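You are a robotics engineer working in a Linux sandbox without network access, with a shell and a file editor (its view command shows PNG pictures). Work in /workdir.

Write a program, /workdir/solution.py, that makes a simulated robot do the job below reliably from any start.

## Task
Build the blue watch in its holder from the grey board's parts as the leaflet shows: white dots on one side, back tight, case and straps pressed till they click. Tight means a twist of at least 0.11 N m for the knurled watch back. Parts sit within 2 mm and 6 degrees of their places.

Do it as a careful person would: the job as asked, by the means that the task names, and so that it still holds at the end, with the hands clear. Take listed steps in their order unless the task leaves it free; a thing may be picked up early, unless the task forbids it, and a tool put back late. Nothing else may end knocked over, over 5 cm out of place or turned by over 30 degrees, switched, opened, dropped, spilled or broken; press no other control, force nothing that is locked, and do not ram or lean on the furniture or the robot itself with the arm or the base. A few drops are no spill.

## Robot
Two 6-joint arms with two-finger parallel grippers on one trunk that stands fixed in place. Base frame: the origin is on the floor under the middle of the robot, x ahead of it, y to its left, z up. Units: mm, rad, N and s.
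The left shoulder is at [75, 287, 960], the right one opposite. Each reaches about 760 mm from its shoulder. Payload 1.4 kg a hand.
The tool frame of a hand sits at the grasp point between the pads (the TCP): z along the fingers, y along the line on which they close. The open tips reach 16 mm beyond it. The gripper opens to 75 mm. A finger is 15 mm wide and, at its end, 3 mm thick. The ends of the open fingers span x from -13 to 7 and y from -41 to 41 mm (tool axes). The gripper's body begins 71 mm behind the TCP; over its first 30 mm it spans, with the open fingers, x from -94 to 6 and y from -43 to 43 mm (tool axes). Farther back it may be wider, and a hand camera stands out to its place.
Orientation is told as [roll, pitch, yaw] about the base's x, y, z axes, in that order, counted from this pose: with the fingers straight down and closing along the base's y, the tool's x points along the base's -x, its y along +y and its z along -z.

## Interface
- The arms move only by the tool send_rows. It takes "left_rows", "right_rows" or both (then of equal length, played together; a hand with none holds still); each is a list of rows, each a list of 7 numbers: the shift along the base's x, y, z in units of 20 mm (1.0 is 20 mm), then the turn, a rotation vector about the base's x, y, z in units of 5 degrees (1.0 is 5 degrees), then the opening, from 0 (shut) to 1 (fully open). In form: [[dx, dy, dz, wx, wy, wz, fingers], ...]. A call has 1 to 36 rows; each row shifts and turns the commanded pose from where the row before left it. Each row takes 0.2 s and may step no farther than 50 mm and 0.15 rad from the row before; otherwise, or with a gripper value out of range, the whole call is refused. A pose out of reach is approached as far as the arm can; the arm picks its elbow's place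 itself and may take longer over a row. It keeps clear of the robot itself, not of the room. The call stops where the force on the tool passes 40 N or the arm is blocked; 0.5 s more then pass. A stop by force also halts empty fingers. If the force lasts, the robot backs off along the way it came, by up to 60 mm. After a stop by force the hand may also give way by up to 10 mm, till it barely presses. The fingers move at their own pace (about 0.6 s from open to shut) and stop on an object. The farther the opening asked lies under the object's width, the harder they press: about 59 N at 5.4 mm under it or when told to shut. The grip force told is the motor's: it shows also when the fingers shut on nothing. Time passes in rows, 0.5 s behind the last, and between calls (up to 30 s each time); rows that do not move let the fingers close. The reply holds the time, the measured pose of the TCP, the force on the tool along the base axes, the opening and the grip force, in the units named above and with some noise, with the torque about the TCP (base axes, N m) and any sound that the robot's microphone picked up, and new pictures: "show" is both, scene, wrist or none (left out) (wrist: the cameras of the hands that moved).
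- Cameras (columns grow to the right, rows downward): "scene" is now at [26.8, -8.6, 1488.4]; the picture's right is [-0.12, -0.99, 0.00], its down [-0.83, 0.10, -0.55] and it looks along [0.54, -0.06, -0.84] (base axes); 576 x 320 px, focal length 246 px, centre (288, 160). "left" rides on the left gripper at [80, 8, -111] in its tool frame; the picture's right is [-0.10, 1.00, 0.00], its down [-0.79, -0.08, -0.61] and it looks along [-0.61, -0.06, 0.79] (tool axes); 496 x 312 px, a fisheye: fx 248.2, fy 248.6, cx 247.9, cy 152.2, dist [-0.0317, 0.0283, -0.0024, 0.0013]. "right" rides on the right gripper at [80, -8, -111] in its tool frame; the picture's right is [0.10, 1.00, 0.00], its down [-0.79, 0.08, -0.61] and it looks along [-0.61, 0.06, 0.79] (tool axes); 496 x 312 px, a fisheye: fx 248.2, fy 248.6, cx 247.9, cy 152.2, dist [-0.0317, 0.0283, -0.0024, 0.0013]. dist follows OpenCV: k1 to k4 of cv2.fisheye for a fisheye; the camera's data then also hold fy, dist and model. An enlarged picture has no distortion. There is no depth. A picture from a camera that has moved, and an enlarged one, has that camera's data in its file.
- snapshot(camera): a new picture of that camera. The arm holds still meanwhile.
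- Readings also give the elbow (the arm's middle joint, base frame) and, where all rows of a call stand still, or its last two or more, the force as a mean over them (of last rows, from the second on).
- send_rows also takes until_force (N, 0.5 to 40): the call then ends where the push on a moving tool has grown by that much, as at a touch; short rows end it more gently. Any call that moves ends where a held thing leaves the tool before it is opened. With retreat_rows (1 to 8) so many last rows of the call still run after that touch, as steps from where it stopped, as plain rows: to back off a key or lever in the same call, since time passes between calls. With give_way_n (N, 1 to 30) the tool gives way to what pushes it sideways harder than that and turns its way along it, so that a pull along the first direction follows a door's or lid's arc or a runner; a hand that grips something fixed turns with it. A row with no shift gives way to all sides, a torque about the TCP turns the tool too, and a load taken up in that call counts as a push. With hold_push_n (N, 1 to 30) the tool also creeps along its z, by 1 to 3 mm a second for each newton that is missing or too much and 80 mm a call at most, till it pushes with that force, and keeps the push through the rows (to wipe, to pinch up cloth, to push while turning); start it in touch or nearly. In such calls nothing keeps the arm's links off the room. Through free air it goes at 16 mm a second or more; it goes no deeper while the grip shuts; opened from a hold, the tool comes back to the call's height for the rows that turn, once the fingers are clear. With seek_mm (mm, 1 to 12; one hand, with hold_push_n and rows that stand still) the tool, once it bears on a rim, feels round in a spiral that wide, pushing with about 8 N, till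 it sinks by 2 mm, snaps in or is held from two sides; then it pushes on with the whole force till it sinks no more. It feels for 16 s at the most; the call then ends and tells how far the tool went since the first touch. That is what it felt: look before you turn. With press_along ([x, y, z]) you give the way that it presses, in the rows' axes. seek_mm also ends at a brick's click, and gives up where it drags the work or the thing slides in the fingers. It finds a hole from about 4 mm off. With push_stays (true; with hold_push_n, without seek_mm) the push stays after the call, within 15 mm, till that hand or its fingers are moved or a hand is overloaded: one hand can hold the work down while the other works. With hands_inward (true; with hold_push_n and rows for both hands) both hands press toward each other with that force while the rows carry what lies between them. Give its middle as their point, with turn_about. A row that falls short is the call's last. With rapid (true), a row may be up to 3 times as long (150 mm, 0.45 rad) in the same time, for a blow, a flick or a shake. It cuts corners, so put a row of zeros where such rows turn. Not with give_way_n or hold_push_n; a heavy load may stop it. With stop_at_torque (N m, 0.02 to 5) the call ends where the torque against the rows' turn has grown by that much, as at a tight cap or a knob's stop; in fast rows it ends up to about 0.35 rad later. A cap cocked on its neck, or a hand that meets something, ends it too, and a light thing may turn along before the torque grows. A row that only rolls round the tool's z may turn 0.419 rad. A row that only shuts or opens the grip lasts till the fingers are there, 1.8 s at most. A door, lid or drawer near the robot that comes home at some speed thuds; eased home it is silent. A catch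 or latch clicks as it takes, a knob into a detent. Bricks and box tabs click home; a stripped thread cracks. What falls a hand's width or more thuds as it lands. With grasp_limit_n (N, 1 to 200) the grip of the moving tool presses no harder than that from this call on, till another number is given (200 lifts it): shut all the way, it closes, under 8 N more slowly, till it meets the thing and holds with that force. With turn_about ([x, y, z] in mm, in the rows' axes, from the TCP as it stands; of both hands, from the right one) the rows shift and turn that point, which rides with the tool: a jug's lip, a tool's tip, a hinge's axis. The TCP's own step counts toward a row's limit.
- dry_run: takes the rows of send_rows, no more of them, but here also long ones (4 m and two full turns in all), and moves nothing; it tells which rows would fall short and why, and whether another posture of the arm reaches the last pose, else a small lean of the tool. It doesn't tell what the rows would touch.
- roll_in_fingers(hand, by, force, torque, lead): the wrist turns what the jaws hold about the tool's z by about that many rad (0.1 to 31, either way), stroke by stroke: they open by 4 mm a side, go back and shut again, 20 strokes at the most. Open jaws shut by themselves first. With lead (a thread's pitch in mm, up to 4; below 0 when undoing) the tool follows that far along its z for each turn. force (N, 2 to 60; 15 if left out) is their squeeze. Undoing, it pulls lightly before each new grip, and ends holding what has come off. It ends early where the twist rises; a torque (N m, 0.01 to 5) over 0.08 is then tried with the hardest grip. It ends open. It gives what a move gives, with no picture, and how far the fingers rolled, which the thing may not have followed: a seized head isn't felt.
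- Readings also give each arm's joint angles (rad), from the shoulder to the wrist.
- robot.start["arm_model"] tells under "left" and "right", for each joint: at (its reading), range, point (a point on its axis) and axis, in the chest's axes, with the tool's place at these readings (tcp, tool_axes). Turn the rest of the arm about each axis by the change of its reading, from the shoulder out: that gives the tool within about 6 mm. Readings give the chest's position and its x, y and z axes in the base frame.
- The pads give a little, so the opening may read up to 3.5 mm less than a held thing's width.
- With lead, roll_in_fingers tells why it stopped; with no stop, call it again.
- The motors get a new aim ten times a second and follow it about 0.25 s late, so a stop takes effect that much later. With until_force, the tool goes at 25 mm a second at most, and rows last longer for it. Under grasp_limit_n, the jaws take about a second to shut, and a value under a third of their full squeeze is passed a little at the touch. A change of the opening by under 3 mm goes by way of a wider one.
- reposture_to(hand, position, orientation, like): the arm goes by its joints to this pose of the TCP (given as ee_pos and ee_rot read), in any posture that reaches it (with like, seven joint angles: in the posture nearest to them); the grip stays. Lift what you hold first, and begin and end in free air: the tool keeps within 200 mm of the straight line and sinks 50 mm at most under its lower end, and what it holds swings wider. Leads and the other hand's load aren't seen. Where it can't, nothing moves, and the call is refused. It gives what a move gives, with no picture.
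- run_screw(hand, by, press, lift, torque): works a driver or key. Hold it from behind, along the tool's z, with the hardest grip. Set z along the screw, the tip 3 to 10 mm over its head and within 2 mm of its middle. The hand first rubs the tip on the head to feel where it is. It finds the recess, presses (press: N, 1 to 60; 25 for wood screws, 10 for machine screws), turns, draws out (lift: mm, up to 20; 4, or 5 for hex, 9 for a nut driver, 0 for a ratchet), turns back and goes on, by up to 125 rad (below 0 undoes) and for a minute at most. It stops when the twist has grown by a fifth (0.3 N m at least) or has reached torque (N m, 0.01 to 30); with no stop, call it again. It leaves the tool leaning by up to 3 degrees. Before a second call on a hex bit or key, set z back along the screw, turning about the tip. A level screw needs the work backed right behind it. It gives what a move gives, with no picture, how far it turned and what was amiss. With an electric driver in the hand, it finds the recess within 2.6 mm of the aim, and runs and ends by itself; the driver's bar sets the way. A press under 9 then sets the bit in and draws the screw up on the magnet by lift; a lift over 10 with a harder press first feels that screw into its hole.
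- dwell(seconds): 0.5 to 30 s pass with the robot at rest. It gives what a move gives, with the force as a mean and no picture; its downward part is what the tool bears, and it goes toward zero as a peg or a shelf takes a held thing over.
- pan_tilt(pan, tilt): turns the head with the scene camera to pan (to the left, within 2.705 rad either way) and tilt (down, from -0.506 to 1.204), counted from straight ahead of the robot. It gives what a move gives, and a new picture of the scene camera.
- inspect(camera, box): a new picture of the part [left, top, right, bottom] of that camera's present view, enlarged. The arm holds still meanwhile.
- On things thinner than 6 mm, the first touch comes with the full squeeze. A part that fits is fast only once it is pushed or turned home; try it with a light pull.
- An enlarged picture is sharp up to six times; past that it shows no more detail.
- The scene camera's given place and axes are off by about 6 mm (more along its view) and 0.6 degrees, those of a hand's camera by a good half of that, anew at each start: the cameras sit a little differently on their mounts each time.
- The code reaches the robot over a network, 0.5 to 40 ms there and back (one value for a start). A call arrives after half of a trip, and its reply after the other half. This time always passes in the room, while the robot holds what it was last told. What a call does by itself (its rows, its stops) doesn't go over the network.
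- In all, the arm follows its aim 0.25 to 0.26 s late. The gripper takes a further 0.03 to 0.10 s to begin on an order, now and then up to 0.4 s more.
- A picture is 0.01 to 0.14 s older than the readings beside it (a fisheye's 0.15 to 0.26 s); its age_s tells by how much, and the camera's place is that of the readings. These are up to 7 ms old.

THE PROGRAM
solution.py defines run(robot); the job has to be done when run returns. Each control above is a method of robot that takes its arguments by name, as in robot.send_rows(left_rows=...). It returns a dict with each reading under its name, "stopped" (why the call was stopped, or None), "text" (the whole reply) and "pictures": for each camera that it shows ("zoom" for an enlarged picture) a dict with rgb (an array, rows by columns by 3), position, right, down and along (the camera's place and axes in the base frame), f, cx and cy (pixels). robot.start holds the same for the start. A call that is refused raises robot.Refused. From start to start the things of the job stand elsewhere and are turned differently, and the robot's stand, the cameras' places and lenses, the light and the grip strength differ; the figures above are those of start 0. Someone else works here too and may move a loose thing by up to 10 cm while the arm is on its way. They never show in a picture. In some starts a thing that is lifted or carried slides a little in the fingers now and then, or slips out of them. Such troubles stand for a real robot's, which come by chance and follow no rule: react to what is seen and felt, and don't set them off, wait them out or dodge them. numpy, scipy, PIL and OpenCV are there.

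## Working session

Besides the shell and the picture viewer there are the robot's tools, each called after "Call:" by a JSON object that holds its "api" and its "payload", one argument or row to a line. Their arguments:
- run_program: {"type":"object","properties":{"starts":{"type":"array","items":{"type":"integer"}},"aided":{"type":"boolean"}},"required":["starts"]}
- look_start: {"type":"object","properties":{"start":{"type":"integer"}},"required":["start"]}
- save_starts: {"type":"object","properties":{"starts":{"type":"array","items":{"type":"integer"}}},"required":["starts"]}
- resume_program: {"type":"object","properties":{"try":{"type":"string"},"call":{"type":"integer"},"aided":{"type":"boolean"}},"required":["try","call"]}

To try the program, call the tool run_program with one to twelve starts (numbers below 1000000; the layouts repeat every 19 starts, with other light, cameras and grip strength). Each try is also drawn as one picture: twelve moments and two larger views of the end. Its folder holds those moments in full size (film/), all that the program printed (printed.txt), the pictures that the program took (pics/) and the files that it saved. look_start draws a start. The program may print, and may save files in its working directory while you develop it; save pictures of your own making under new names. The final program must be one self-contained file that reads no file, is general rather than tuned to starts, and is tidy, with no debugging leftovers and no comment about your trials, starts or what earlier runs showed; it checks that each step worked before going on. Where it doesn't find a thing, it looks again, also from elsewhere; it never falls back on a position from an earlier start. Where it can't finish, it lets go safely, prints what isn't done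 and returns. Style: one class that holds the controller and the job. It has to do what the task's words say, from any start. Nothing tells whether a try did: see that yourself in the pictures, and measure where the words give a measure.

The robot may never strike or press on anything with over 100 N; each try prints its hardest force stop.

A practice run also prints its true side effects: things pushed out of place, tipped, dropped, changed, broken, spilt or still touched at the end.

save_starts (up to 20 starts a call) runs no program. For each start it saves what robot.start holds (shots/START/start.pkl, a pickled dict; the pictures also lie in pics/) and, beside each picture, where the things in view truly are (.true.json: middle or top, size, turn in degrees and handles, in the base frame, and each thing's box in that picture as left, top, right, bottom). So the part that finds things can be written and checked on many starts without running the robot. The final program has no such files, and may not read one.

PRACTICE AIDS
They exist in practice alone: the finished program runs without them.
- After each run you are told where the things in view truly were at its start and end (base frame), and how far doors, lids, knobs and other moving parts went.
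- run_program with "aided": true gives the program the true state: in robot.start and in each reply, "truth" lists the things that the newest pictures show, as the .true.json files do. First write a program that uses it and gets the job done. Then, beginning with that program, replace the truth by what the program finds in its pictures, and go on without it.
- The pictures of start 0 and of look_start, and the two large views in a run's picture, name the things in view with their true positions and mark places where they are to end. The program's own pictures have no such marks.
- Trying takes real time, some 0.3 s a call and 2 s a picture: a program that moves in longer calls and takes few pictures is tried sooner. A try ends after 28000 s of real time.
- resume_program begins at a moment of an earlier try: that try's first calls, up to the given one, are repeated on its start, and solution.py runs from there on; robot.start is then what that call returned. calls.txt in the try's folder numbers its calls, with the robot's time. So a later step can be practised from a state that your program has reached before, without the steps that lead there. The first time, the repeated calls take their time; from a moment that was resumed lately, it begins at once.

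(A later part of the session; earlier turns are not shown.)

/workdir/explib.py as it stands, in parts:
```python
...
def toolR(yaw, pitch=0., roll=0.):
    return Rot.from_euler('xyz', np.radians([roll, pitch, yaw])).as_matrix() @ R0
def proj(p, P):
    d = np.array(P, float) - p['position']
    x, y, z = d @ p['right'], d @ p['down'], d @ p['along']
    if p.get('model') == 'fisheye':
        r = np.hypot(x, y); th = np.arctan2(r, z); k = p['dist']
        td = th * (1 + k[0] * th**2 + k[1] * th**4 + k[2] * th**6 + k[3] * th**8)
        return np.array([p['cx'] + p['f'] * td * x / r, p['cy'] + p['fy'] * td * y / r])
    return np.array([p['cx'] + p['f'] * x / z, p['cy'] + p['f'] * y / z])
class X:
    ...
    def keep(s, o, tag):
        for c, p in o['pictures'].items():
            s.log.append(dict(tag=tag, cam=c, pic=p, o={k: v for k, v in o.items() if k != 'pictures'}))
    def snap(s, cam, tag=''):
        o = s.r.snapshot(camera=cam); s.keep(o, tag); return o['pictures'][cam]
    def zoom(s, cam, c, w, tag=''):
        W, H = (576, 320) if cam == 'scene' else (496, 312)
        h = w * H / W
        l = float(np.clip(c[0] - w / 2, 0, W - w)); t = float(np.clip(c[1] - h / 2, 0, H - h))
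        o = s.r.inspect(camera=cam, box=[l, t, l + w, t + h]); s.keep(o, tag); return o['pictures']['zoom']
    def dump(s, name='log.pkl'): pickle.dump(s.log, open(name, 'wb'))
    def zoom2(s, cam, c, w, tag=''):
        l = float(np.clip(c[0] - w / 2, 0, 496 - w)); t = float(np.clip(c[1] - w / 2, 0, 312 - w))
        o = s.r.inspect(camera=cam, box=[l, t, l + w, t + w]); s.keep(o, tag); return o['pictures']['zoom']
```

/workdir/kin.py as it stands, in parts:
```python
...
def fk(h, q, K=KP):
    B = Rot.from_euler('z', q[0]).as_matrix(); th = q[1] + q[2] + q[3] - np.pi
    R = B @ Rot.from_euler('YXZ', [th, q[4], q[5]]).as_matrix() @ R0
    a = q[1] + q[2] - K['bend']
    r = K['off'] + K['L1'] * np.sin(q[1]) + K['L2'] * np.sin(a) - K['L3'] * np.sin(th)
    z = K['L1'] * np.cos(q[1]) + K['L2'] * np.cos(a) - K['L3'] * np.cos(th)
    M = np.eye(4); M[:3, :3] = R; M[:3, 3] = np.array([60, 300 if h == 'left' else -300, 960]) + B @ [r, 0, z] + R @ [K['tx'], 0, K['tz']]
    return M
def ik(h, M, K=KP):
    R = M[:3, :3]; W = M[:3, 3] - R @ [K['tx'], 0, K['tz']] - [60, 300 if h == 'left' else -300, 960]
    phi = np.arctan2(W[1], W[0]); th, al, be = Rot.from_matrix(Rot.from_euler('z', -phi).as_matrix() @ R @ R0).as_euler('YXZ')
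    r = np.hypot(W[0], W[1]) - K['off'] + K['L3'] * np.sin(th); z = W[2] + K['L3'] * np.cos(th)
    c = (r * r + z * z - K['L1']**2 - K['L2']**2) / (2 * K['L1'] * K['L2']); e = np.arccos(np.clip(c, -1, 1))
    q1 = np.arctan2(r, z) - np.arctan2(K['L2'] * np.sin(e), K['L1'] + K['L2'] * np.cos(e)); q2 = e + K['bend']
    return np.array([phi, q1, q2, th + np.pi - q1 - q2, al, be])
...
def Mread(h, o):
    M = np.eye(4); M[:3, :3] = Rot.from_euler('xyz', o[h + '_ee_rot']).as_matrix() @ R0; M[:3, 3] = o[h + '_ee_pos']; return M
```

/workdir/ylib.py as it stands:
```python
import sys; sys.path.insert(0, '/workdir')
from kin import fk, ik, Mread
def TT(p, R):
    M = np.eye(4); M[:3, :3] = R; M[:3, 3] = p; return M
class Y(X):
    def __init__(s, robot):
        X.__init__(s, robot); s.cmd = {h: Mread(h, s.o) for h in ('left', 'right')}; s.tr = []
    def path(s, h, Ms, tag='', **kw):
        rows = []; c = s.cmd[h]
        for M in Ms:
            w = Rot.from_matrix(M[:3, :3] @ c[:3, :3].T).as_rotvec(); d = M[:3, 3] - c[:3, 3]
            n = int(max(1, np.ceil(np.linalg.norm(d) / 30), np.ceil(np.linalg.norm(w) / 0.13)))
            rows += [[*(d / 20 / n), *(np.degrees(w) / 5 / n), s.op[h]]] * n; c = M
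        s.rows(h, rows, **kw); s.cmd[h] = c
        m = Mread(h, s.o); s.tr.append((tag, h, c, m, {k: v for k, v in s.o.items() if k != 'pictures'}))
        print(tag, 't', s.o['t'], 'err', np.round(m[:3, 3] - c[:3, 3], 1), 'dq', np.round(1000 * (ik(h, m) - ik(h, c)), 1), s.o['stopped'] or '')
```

View /workdir/start0/pics/000_scene.png

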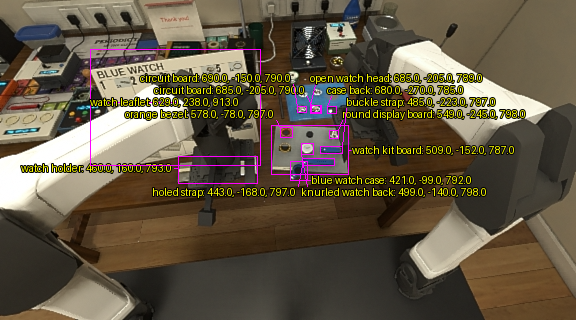

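View /workdir/tmp/m.png

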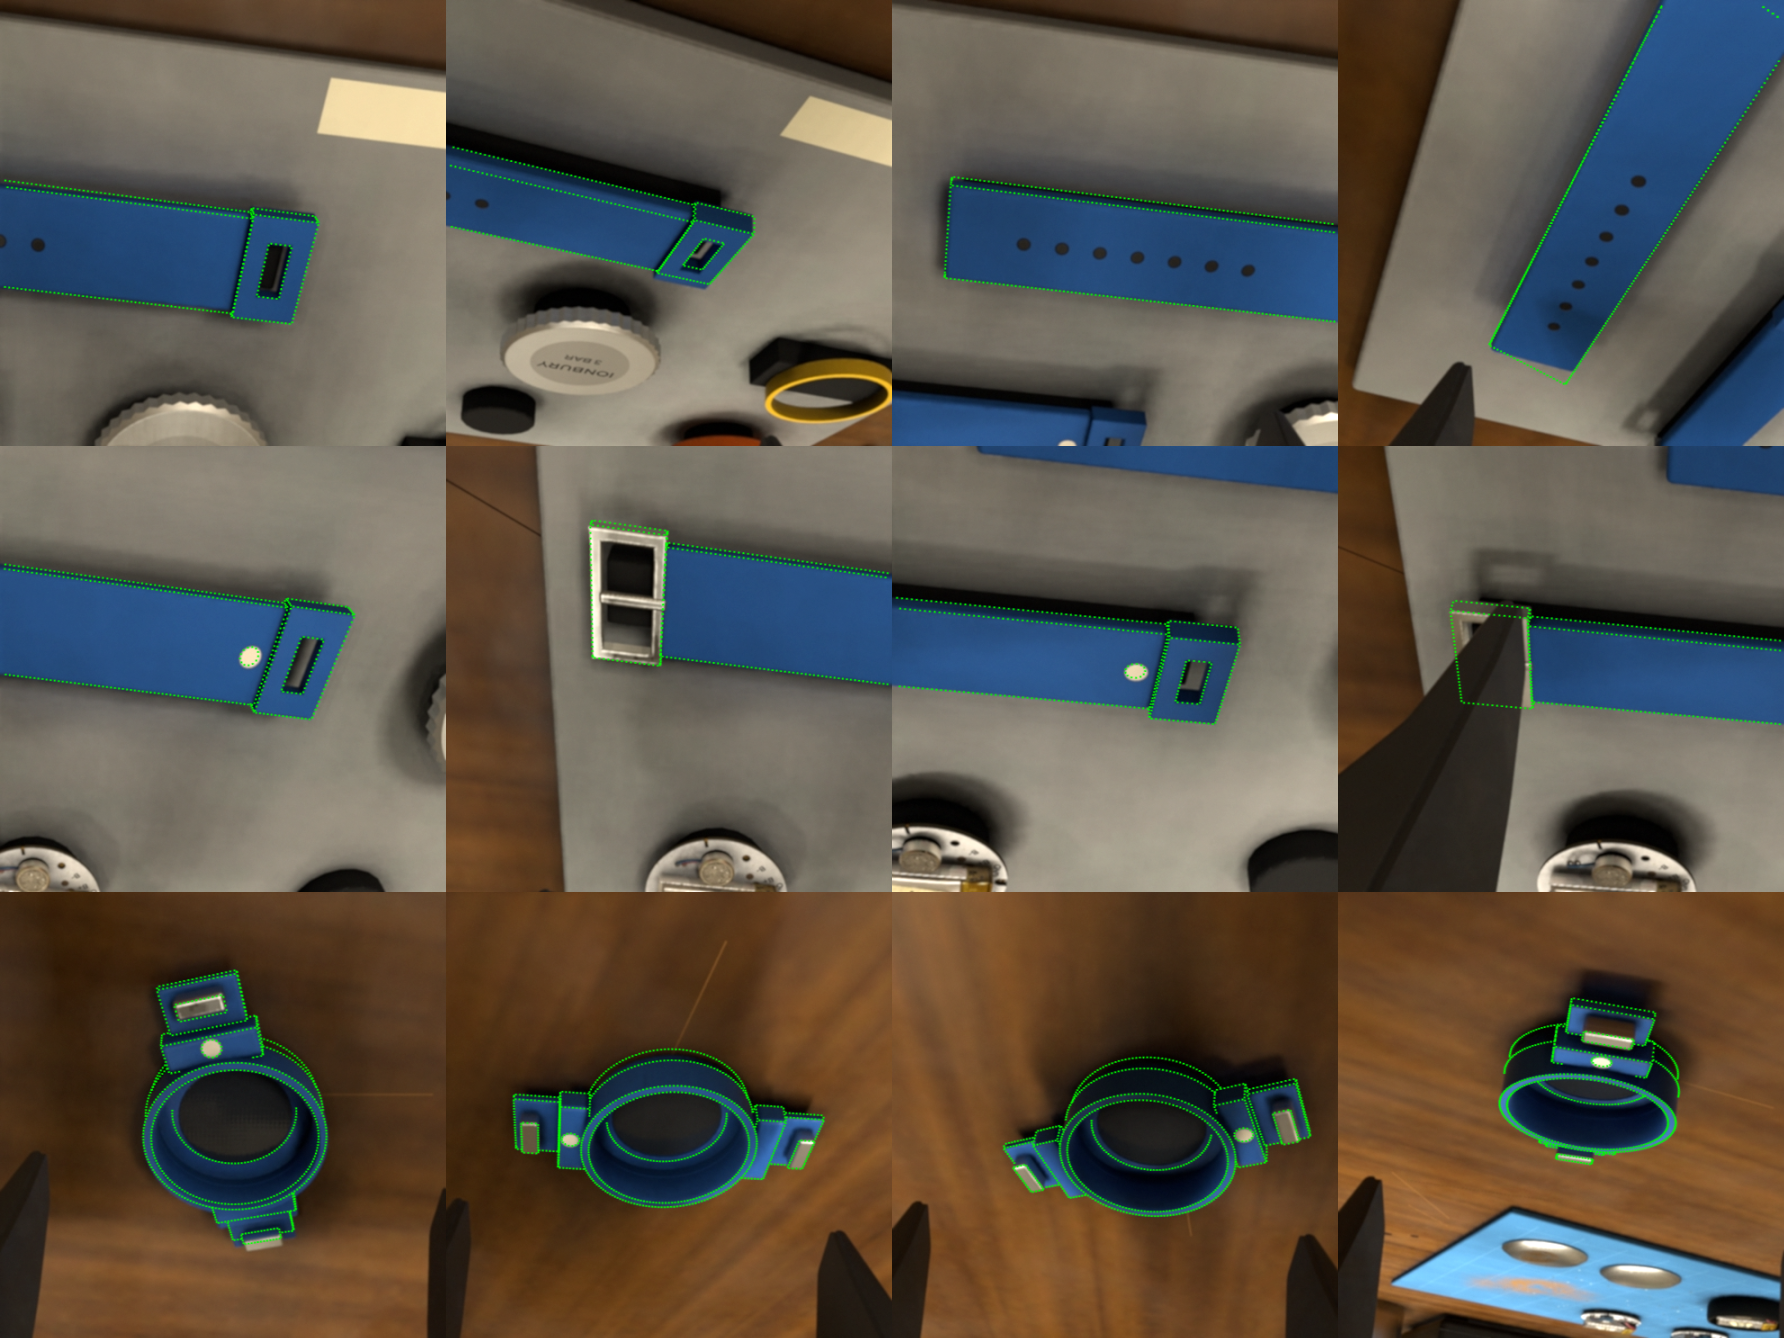

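```bash
cd /workdir
cat > e10.py <<'E'
def run(robot):
    s = Y(robot); h = 'left'
    M = TT([400, 150, 860], toolR(-90, -5))
    s.path(h, [TT([330, 200, 980], toolR(-90)), M, M, M], 'start')
    np.set_printoptions(suppress=True, linewidth=200)
    def send(qs):
        rows = []; c = s.cmd[h]
        for q in qs:
            M = fk(h, q); w = Rot.from_matrix(M[:3, :3] @ c[:3, :3].T).as_rotvec(); d = M[:3, 3] - c[:3, 3]
            rows.append([*(d / 20), *(np.degrees(w) / 5), 1]); c = M
        s.rows(h, rows); s.cmd[h] = c
        return ik(h, Mread(h, s.o))
    q0 = ik(h, M); out = []
    # degauss
    for rep in range(6):
        amp = np.array([.012, .03, .03, .03, .02, .02]) * (1 if rep % 2 else -1)
        q = send([q0 + amp * (-1)**k * (1 - k / 14) for k in range(14)] + [q0] * 2)
        print('degauss', np.round(1000 * (q - q0), 1)); out.append(q - q0)
    g = np.mean(out, 0)
    for j in range(6):
        e = np.eye(6)[j]
        for sg in (1, -1):
            res = []
            for H in ([3, 5, 7, 9, 11, 13] if j == 0 else [6, 9, 12, 14, 16, 18, 20, 23, 26, 30]):
                c = q - g
                q1 = send([c, c + e * sg * H / 1000, c, c]); res.append(round(1000 * (q1 - q)[j], 1)); q = q1
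            print('J', j, sg, res)
E
cat explib.py ylib.py e10.py > solution.py
```

```text
(no output)
```

Call:
{"api": "run_program", "payload": {
  "starts": [2]
}}

```text
start 2: the program crashed; ended at 5 s after 2 calls; force stops 0; side effects: none; picture: runs/012_start2/film.png
truly, at the start (base frame, mm): orange bezel middle [510.0, -40.0, 797.0], turned -90.0 degrees; round display board middle [510.0, -210.0, 798.0], turned -90.0 degrees; yellow retaining ring middle [443.0, -40.0, 797.0], turned -90.0 degrees; blue watch case middle [477.0, -375.0, 786.0], turned -160.0 degrees; knurled watch back middle [443.0, -115.0, 798.0], turned -90.0 degrees; buckle strap middle [443.0, -199.0, 797.0], turned -90.0 degrees; holed strap middle [393.0, -152.0, 797.0], turned 90.0 degrees; watch holder middle [410.0, 160.0, 793.0], turned -90.0 degrees; watch kit board middle [455.0, -125.0, 787.0], turned -90.0 degrees; watch leaflet middle [596.0, 244.0, 913.0], turned -87.0 degrees
truly, at the end (base frame, mm): orange bezel middle [510.0, -40.0, 797.0], turned -90.0 degrees; round display board middle [510.0, -210.0, 798.0], turned -90.0 degrees; yellow retaining ring middle [443.0, -40.0, 797.0], turned -90.0 degrees; blue watch case middle [477.0, -375.0, 786.0], turned -160.0 degrees; knurled watch back middle [443.0, -115.0, 798.0], turned -90.0 degrees; buckle strap middle [443.0, -199.0, 797.0], turned -90.0 degrees; holed strap middle [393.0, -152.0, 797.0], turned 90.0 degrees; watch holder middle [410.0, 160.0, 793.0], turned -90.0 degrees; watch leaflet middle [596.0, 244.0, 913.0], turned -87.0 degrees; watch kit board middle [455.0, -125.0, 787.0], turned -90.0 degrees; antistatic brush middle [669.0, -75.0, 786.0], turned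 0.0 degrees; circuit board middle [640.0, -150.0, 790.0], turned -90.0 degrees; open watch head middle [640.0, -150.0, 789.0], turned -90.0 degrees; circuit board middle [827.0, 185.0, 795.0], turned -90.0 degrees; circuit board middle [635.0, -205.0, 790.0], turned -55.0 degrees; open watch head middle [635.0, -205.0, 789.0], turned -90.0 degrees
start t 4.6 err [-1.6  0.9  1.9] dq [-1.6 -9.3  6.6  2.5  3.8  0.4] 
Traceback (most recent call last):
  File "solution.py", line 83, in run
    q = send([q0 + amp * (-1)**k * (1 - k / 14) for k in range(14)] + [q0] * 2)
  File "solution.py", line 77, in send
    s.rows(h, rows); s.cmd[h] = c
    ~~~~~~^^^^^^^^^
  File "solution.py", line 26, in rows
    s.o = s.r.send_rows(**{h + '_rows': [[float(v) for v in r] for r in rows]}, **kw)
          ~~~~~~~~~~~~~^^^^^^^^^^^^^^^^^^^^^^^^^^^^^^^^^^^^^^^^^^^^^^^^^^^^^^^^^^^^^^
Refused: row 2 steps farther than a row can; nothing moved
```

```bash
cd /workdir && sed -i 's/\[.012, .03, .03, .03, .02, .02\]/[.012, .025, -.025, .025, .02, .02]/' e10.py && cat explib.py ylib.py e10.py > solution.py
```

```text
(no output)
```

Call:
{"api": "run_program", "payload": {
  "starts": [2]
}}

```text
start 2: the program ran to its end; ended at 178 s after 119 calls; force stops 0; side effects: none; picture: runs/013_start2/film.png
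truly, at the start (base frame, mm): orange bezel middle [510.0, -40.0, 797.0], turned -90.0 degrees; round display board middle [510.0, -210.0, 798.0], turned -90.0 degrees; yellow retaining ring middle [443.0, -40.0, 797.0], turned -90.0 degrees; blue watch case middle [477.0, -375.0, 786.0], turned -160.0 degrees; knurled watch back middle [443.0, -115.0, 798.0], turned -90.0 degrees; buckle strap middle [443.0, -199.0, 797.0], turned -90.0 degrees; holed strap middle [393.0, -152.0, 797.0], turned 90.0 degrees; watch holder middle [410.0, 160.0, 793.0], turned -90.0 degrees; watch kit board middle [455.0, -125.0, 787.0], turned -90.0 degrees; watch leaflet middle [596.0, 244.0, 913.0], turned -87.0 degrees
truly, at the end (base frame, mm): orange bezel middle [510.0, -40.0, 797.0], turned -90.0 degrees; round display board middle [510.0, -210.0, 798.0], turned -90.0 degrees; yellow retaining ring middle [443.0, -40.0, 797.0], turned -90.0 degrees; blue watch case middle [477.0, -375.0, 786.0], turned -160.0 degrees; knurled watch back middle [443.0, -115.0, 798.0], turned -90.0 degrees; buckle strap middle [443.0, -199.0, 797.0], turned -90.0 degrees; holed strap middle [393.0, -152.0, 797.0], turned 90.0 degrees; watch holder middle [410.0, 160.0, 793.0], turned -90.0 degrees; watch leaflet middle [596.0, 244.0, 913.0], turned -87.0 degrees; watch kit board middle [455.0, -125.0, 787.0], turned -90.0 degrees; antistatic brush middle [669.0, -75.0, 786.0], turned 0.0 degrees; circuit board middle [640.0, -150.0, 790.0], turned -90.0 degrees; open watch head middle [640.0, -150.0, 789.0], turned -90.0 degrees; circuit board middle [827.0, 185.0, 795.0], turned -90.0 degrees; watch case middle [829.0, 180.0, 786.0], turned -10.0 degrees; bottom gift box lid middle [831.0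, 61.0, 834.0], turned to -0.0 degrees (shut 0.0, open 150.0)
truly, parts that move: bottom gift box lid turns from 0 (shut) to 150 (open) degrees: -0 at the start, -0 to -0 on the way, -0 at the end
start t 4.6 err [-2.   1.2  1.4] dq [ -2.5 -10.8  11.2  -1.8   6.7   4.4] 
degauss [ 0.3 -0.7  5.3  0.7  0.9 -2.9]
degauss [-0.4 -4.4  8.5 -5.6  1.1 -1.7]
degauss [-1.5 -1.2  6.  -1.5  2.   0. ]
degauss [ 1.3 -0.1  8.8 -6.8 -3.  -1.7]
degauss [-1.3  1.   6.4  0.4 -0.4 -2.5]
degauss [ 1.   1.1  3.   0.7 -2.2 -3.6]
J 0 1 [np.float64(1.2), np.float64(0.1), np.float64(-0.9), np.float64(0.6), np.float64(0.6), np.float64(1.6)]
J 0 -1 [np.float64(-0.1), np.float64(0.0), np.float64(0.7), np.float64(0.5), np.float64(-0.9), np.float64(0.0)]
J 1 1 [np.float64(0.2), np.float64(0.5), np.float64(0.6), np.float64(-0.9), np.float64(1.0), np.float64(-0.1), np.float64(-1.0), np.float64(2.0), np.float64(8.0), np.float64(2.1)]
J 1 -1 [np.float64(0.4), np.float64(-1.4), np.float64(1.4), np.float64(-0.4), np.float64(-0.7), np.float64(-0.1), np.float64(-2.2), np.float64(-0.3), np.float64(0.1), np.float64(-8.8)]
J 2 1 [np.float64(-1.9), np.float64(6.9), np.float64(1.6), np.float64(3.9), np.float64(-0.7), np.float64(6.1), np.float64(3.9), np.float64(5.5), np.float64(6.4), np.float64(15.3)]
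J 2 -1 [np.float64(0.6), np.float64(-4.1), np.float64(-4.5), np.float64(0.7), np.float64(-5.3), np.float64(-3.7), np.float64(-4.8), np.float64(-9.8), np.float64(-3.5), np.float64(0.6)]
J 3 1 [np.float64(-0.1), np.float64(-0.5), np.float64(0.0), np.float64(-1.4), np.float64(4.0), np.float64(5.3), np.float64(7.3), np.float64(5.2), np.float64(4.8), np.float64(6.8)]
J 3 -1 [np.float64(0.6), np.float64(5.3), np.float64(-2.5), np.float64(-5.4), np.float64(-4.0), np.float64(-8.8), np.float64(-4.7), np.float64(-2.2), np.float64(0.5), np.float64(-5.9)]
J 4 1 [np.float64(-0.0), np.float64(3.2), np.float64(5.3), np.float64(4.9), np.float64(4.9), np.float64(5.7), np.float64(4.9), np.float64(5.9), np.float64(6.7), np.float64(6.2)]
J 4 -1 [np.float64(-0.0), np.float64(-4.5), np.float64(1.0), np.float64(-0.8), np.float64(0.0), np.float64(-0.9), np.float64(-4.4), np.float64(-1.7), np.float64(-6.2), np.float64(-0.8)]
J 5 1 [np.float64(0.0), np.float64(0.5), np.float64(4.7), np.float64(-1.5), np.float64(3.5), np.float64(4.5), np.float64(5.9), np.float64(5.2), np.float64(8.1), np.float64(4.7)]
J 5 -1 [np.float64(-0.8), np.float64(-0.1), np.float64(0.0), np.float64(-3.0), np.float64(-3.9), np.float64(-2.6), np.float64(-6.8), np.float64(-1.7), np.float64(-2.1), np.float64(-2.2)]
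```

```bash
cd /workdir
cat e4.py | head -40; python3 -c "
import pickle
L=pickle.load(open('runs/005_start2/log.pkl','rb'))
for i,e in enumerate(L): print(i,e['tag'],e['cam'],e['pic']['rgb'].shape,round(e['pic']['f']),round(e['pic']['cx']),round(e['pic']['cy']))
"
```

```text
import sys; sys.path.insert(0, '/workdir')
from kin import fk, ik, Mread
def TT(p, R):
    M = np.eye(4); M[:3, :3] = R; M[:3, 3] = p; return M
class Y(X):
    def __init__(s, robot):
        X.__init__(s, robot); s.cmd = {h: Mread(h, s.o) for h in ('left', 'right')}; s.tr = []
    def path(s, h, Ms, tag='', **kw):
        rows = []; c = s.cmd[h]
        for M in Ms:
            w = Rot.from_matrix(M[:3, :3] @ c[:3, :3].T).as_rotvec(); d = M[:3, 3] - c[:3, 3]
            n = int(max(1, np.ceil(np.linalg.norm(d) / 30), np.ceil(np.linalg.norm(w) / 0.13)))
            rows += [[*(d / 20 / n), *(np.degrees(w) / 5 / n), s.op[h]]] * n; c = M
        s.rows(h, rows, **kw); s.cmd[h] = c
        m = Mread(h, s.o); s.tr.append((tag, h, c, m, {k: v for k, v in s.o.items() if k != 'pictures'}))
        print(tag, 't', s.o['t'], 'err', np.round(m[:3, 3] - c[:3, 3], 1), 'dq', np.round(1000 * (ik(h, m) - ik(h, c)), 1), s.o['stopped'] or '')
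def run(robot):
    x = Y(robot); rng = np.random.default_rng(1); h = 'left'
    np.set_printoptions(suppress=True, linewidth=200)
    H = np.array([410, 160, 795.])
    x.op[h] = .8
    for k in range(14):
        M = TT(H + [0, 0, 55] + rng.uniform(-1, 1, 3) * [25, 30, 15], toolR(-90 + rng.uniform(-8, 8) if k < 9 else rng.uniform(-70, 70), rng.uniform(-20, 0)))
        x.path(h, [M], 'move')
        p = x.snap(h, f'v{k}'); x.zoom2(h, proj(p, H), 140, f'v{k}')
        x.log[-1]['M'] = Mread(h, x.o); x.log[-1]['cmd'] = M
    M = TT(H + [0, 0, 50], toolR(-90)); q = ik(h, M)
    x.path(h, [M], 'move')
    for j in range(6):
        for sg in (1, -1):
            x.path(h, [fk(h, q + sg * .035 * np.eye(6)[j]), fk(h, q + sg * .035 * np.eye(6)[j]), M], f'j{j} {sg}')
    for sg in (1, -1):
        x.path(h, [fk(h, q + sg * np.array([.01, .02, .02, .035, .035, .035]))] * 2 + [M], f'all {sg}')
        p = x.snap(h, f'w{sg}'); x.zoom2(h, proj(p, H), 140, f'w{sg}'); x.log[-1]['M'] = Mread(h, x.o); x.log[-1]['cmd'] = M
    A = np.array([.008, .016, .014, .03, .02, .02])
    for rep in range(3):
        for hold in (1, 2):
            n = 16 // hold
            x.path(h, [fk(h, q + A * (-1)**(k + rep) * (1 - k / n)) for k in range(n) for _ in range(hold)] + [M], f'dither{hold}')
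    x.dump(); pickle.dump(x.tr, open('tr.pkl', 'wb'))
0 fside right (312, 496, 3) 248 248 152
1 fside zoom (496, 496, 3) 1159 324 91
2 fown left (312, 496, 3) 248 248 152
3 fown zoom (496, 496, 3) 529 247 295
4 fside right (312, 496, 3) 248 248 152
5 fside zoom (496, 496, 3) 1161 327 96
6 fown left (312, 496, 3) 248 248 152
7 fown zoom (496, 496, 3) 529 247 295
8 fside right (312, 496, 3) 248 248 152
9 fside zoom (496, 496, 3) 1159 333 96
10 fown left (312, 496, 3) 248 248 152
11 fown zoom (496, 496, 3) 529 247 295
12 ffront right (312, 496, 3) 248 248 152
13 ffront zoom (496, 496, 3) 955 318 144
```

```bash
cd /workdir && cat > e11.py <<'E'
def run(robot):
    s = Y(robot)
    tr = {t['name']: t for t in robot.start['truth']} if isinstance(robot.start['truth'], list) else robot.start['truth']
    print(tr['watch kit board'])
    B = np.array(tr['watch kit board']['middle']); H = np.array(tr['watch holder']['middle'])
    for h, P in (('left', [230, 480, 1000]), ('right', [200, -500, 1020])):
        M = TT(P, toolR(0)); s.path(h, [M, M, M])
    o = robot.pan_tilt(pan=0, tilt=1.05); s.keep(o, 'scene'); s.o = o; p = o['pictures']['scene']
    s.zoom('scene', proj(p, (B + H) / 2), 330, 'wide')
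    s.zoom('scene', proj(p, B), 192, 'board'); s.zoom('scene', proj(p, H), 192, 'holder')
    s.log.append(dict(tag='truth', truth=tr))
    for h, M in (('right', TT([min(B[0], 470) - 40, B[1] - 30, 850], toolR(20, -15))), ('left', TT([H[0] - 60, H[1] + 80, 850], toolR(-60, -10)))):
        s.path(h, [M, M, M])
        for op in (1, .5, .15):
            s.op[h] = op; s.path(h, [M] * 6)
            p = s.snap(h, f'{h} {op}'); s.log[-1]['r'] = {k: v for k, v in s.o.items() if k != 'pictures'}; T = Mread(h, s.o); w = s.o[h + '_width']
            for sg in ((-1, 1) if op > .3 else (0,)):
                s.zoom2(h, proj(p, T[:3, :3] @ [0, sg * (w / 2 + 2), 5] + T[:3, 3]), 83, f'{h} {op} {sg}')
                s.log[-1]['r'] = {k: v for k, v in s.o.items() if k != 'pictures'}
    s.dump()
E
cat explib.py ylib.py e11.py > solution.py; python3 -c "
import json; print(json.dumps(json.load(open('shots/2/pics/000_scene.true.json')))[:700])"
```

```text
{"time_s": 0.0, "things": [{"name": "orange bezel", "centre": [510.0, -40.0, 797.0], "size": [42.0, 42.0, 6.0], "yaw": -90.0, "tilt": 0, "foot_top_z": [794.0, 800.0], "box": [238, 147, 250, 158]}, {"name": "round display board", "centre": [510.0, -210.0, 798.0], "size": [35.0, 35.0, 8.0], "yaw": -90.0, "tilt": 0, "foot_top_z": [794.0, 802.0], "box": [286, 135, 296, 143]}, {"name": "yellow retaining ring", "centre": [443.0, -40.0, 797.0], "size": [35.0, 35.0, 5.0], "yaw": -90.0, "tilt": 0, "foot_top_z": [794.0, 799.0]}, {"name": "blue watch case", "centre": [477.0, -375.0, 786.0], "size": [71.0, 40.0, 12.0], "yaw": -160.0, "tilt": 0, "foot_top_z": [780.0, 792.0], "box": [328, 129, 345, 143]},
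```

```bash
cd /workdir && python3 - <<'E'
s=open('e11.py').read()
s=s.replace("""    tr = {t['name']: t for t in robot.start['truth']} if isinstance(robot.start['truth'], list) else robot.start['truth']
    print(tr['watch kit board'])
    B = np.array(tr['watch kit board']['middle']); H = np.array(tr['watch holder']['middle'])
""","")
s=s.replace("p = o['pictures']['scene']\n","""p = o['pictures']['scene']
    tr = o['truth']; tr = tr['things'] if isinstance(tr, dict) else tr; alltr = tr; tr = {t['name']: t for t in tr}
    B = np.array(tr['watch kit board']['centre']); H = np.array(tr['watch holder']['centre'])
""").replace("truth=tr)","truth=alltr)")
open('e11.py','w').write(s)
E
cat explib.py ylib.py e11.py > solution.py
```

```text
(no output)
```

Call:
{"api": "run_program", "payload": {
  "starts": [0],
  "aided": true
}}

```text
start 0: the program crashed; ended at 8 s after 3 calls; force stops 0; side effects: none; picture: runs/014_start0/film.png
truly, at the start (base frame, mm): orange bezel middle [578.0, -78.0, 797.0], turned -100.0 degrees; round display board middle [549.0, -245.0, 798.0], turned -100.0 degrees; blue watch case middle [421.0, -99.0, 792.0], turned 133.0 degrees; knurled watch back middle [499.0, -140.0, 798.0], turned -100.0 degrees; buckle strap middle [485.0, -223.0, 797.0], turned -100.0 degrees; holed strap middle [443.0, -168.0, 797.0], turned 80.0 degrees; watch kit board middle [509.0, -152.0, 787.0], turned -100.0 degrees; watch holder middle [460.0, 160.0, 793.0], turned -90.0 degrees; watch leaflet middle [629.0, 238.0, 913.0], turned -84.0 degrees; case back middle [680.0, -270.0, 785.0], turned -90.0 degrees; circuit board middle [685.0, -205.0, 790.0], turned -55.0 degrees; open watch head middle [685.0, -205.0,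 789.0], turned -90.0 degrees; smudged case back middle [680.0, -318.0, 785.0], turned -90.0 degrees; circuit board middle [690.0, -150.0, 790.0], turned -90.0 degrees; open watch head middle [690.0, -150.0, 789.0], turned -90.0 degrees
truly, at the end (base frame, mm): orange bezel middle [578.0, -78.0, 797.0], turned -100.0 degrees; round display board middle [549.0, -245.0, 798.0], turned -100.0 degrees; yellow retaining ring middle [512.0, -66.0, 797.0], turned -100.0 degrees; blue watch case middle [421.0, -99.0, 792.0], turned 133.0 degrees; knurled watch back middle [499.0, -140.0, 798.0], turned -100.0 degrees; buckle strap middle [485.0, -223.0, 797.0], turned -100.0 degrees; holed strap middle [443.0, -168.0, 797.0], turned 80.0 degrees; watch holder middle [460.0, 160.0, 793.0], turned -90.0 degrees
 t 3.8 err [-2.7 -2.2 -0.6] dq [ -7.2 -12.2  16.5  -3.1  12.7   9.2] 
 t 6.9 err [-0.3  0.4 -0.1] dq [ 4.5 -3.7  4.9 -3.5 -7.7 -8.4] 
Traceback (most recent call last):
  File "solution.py", line 73, in run
    B = np.array(tr['watch kit board']['centre']); H = np.array(tr['watch holder']['centre'])
                 ~~^^^^^^^^^^^^^^^^^^^
KeyError: 'watch kit board'
```

```bash
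cd /workdir && ls runs/014_start0/pics runs/014_start0; python3 - <<'E'
s=open('e11.py').read()
s=s.replace("tr = o['truth']; tr = tr['things'] if isinstance(tr, dict) else tr; alltr = tr;","g = lambda tr: tr['things'] if isinstance(tr, dict) else tr; tr = g(robot.start['truth']) + g(o['truth']); print([t['name'] for t in g(o['truth'])]); alltr = tr;")
open('e11.py','w').write(s)
E
cat explib.py ylib.py e11.py > solution.py
```

```text
runs/014_start0:
calls.txt
film
film.png
pics
printed.txt
solution.py

runs/014_start0/pics:
000_left.json
000_left.png
000_right.json
000_right.png
000_scene.json
000_scene.png
004_scene.json
004_scene.png
```

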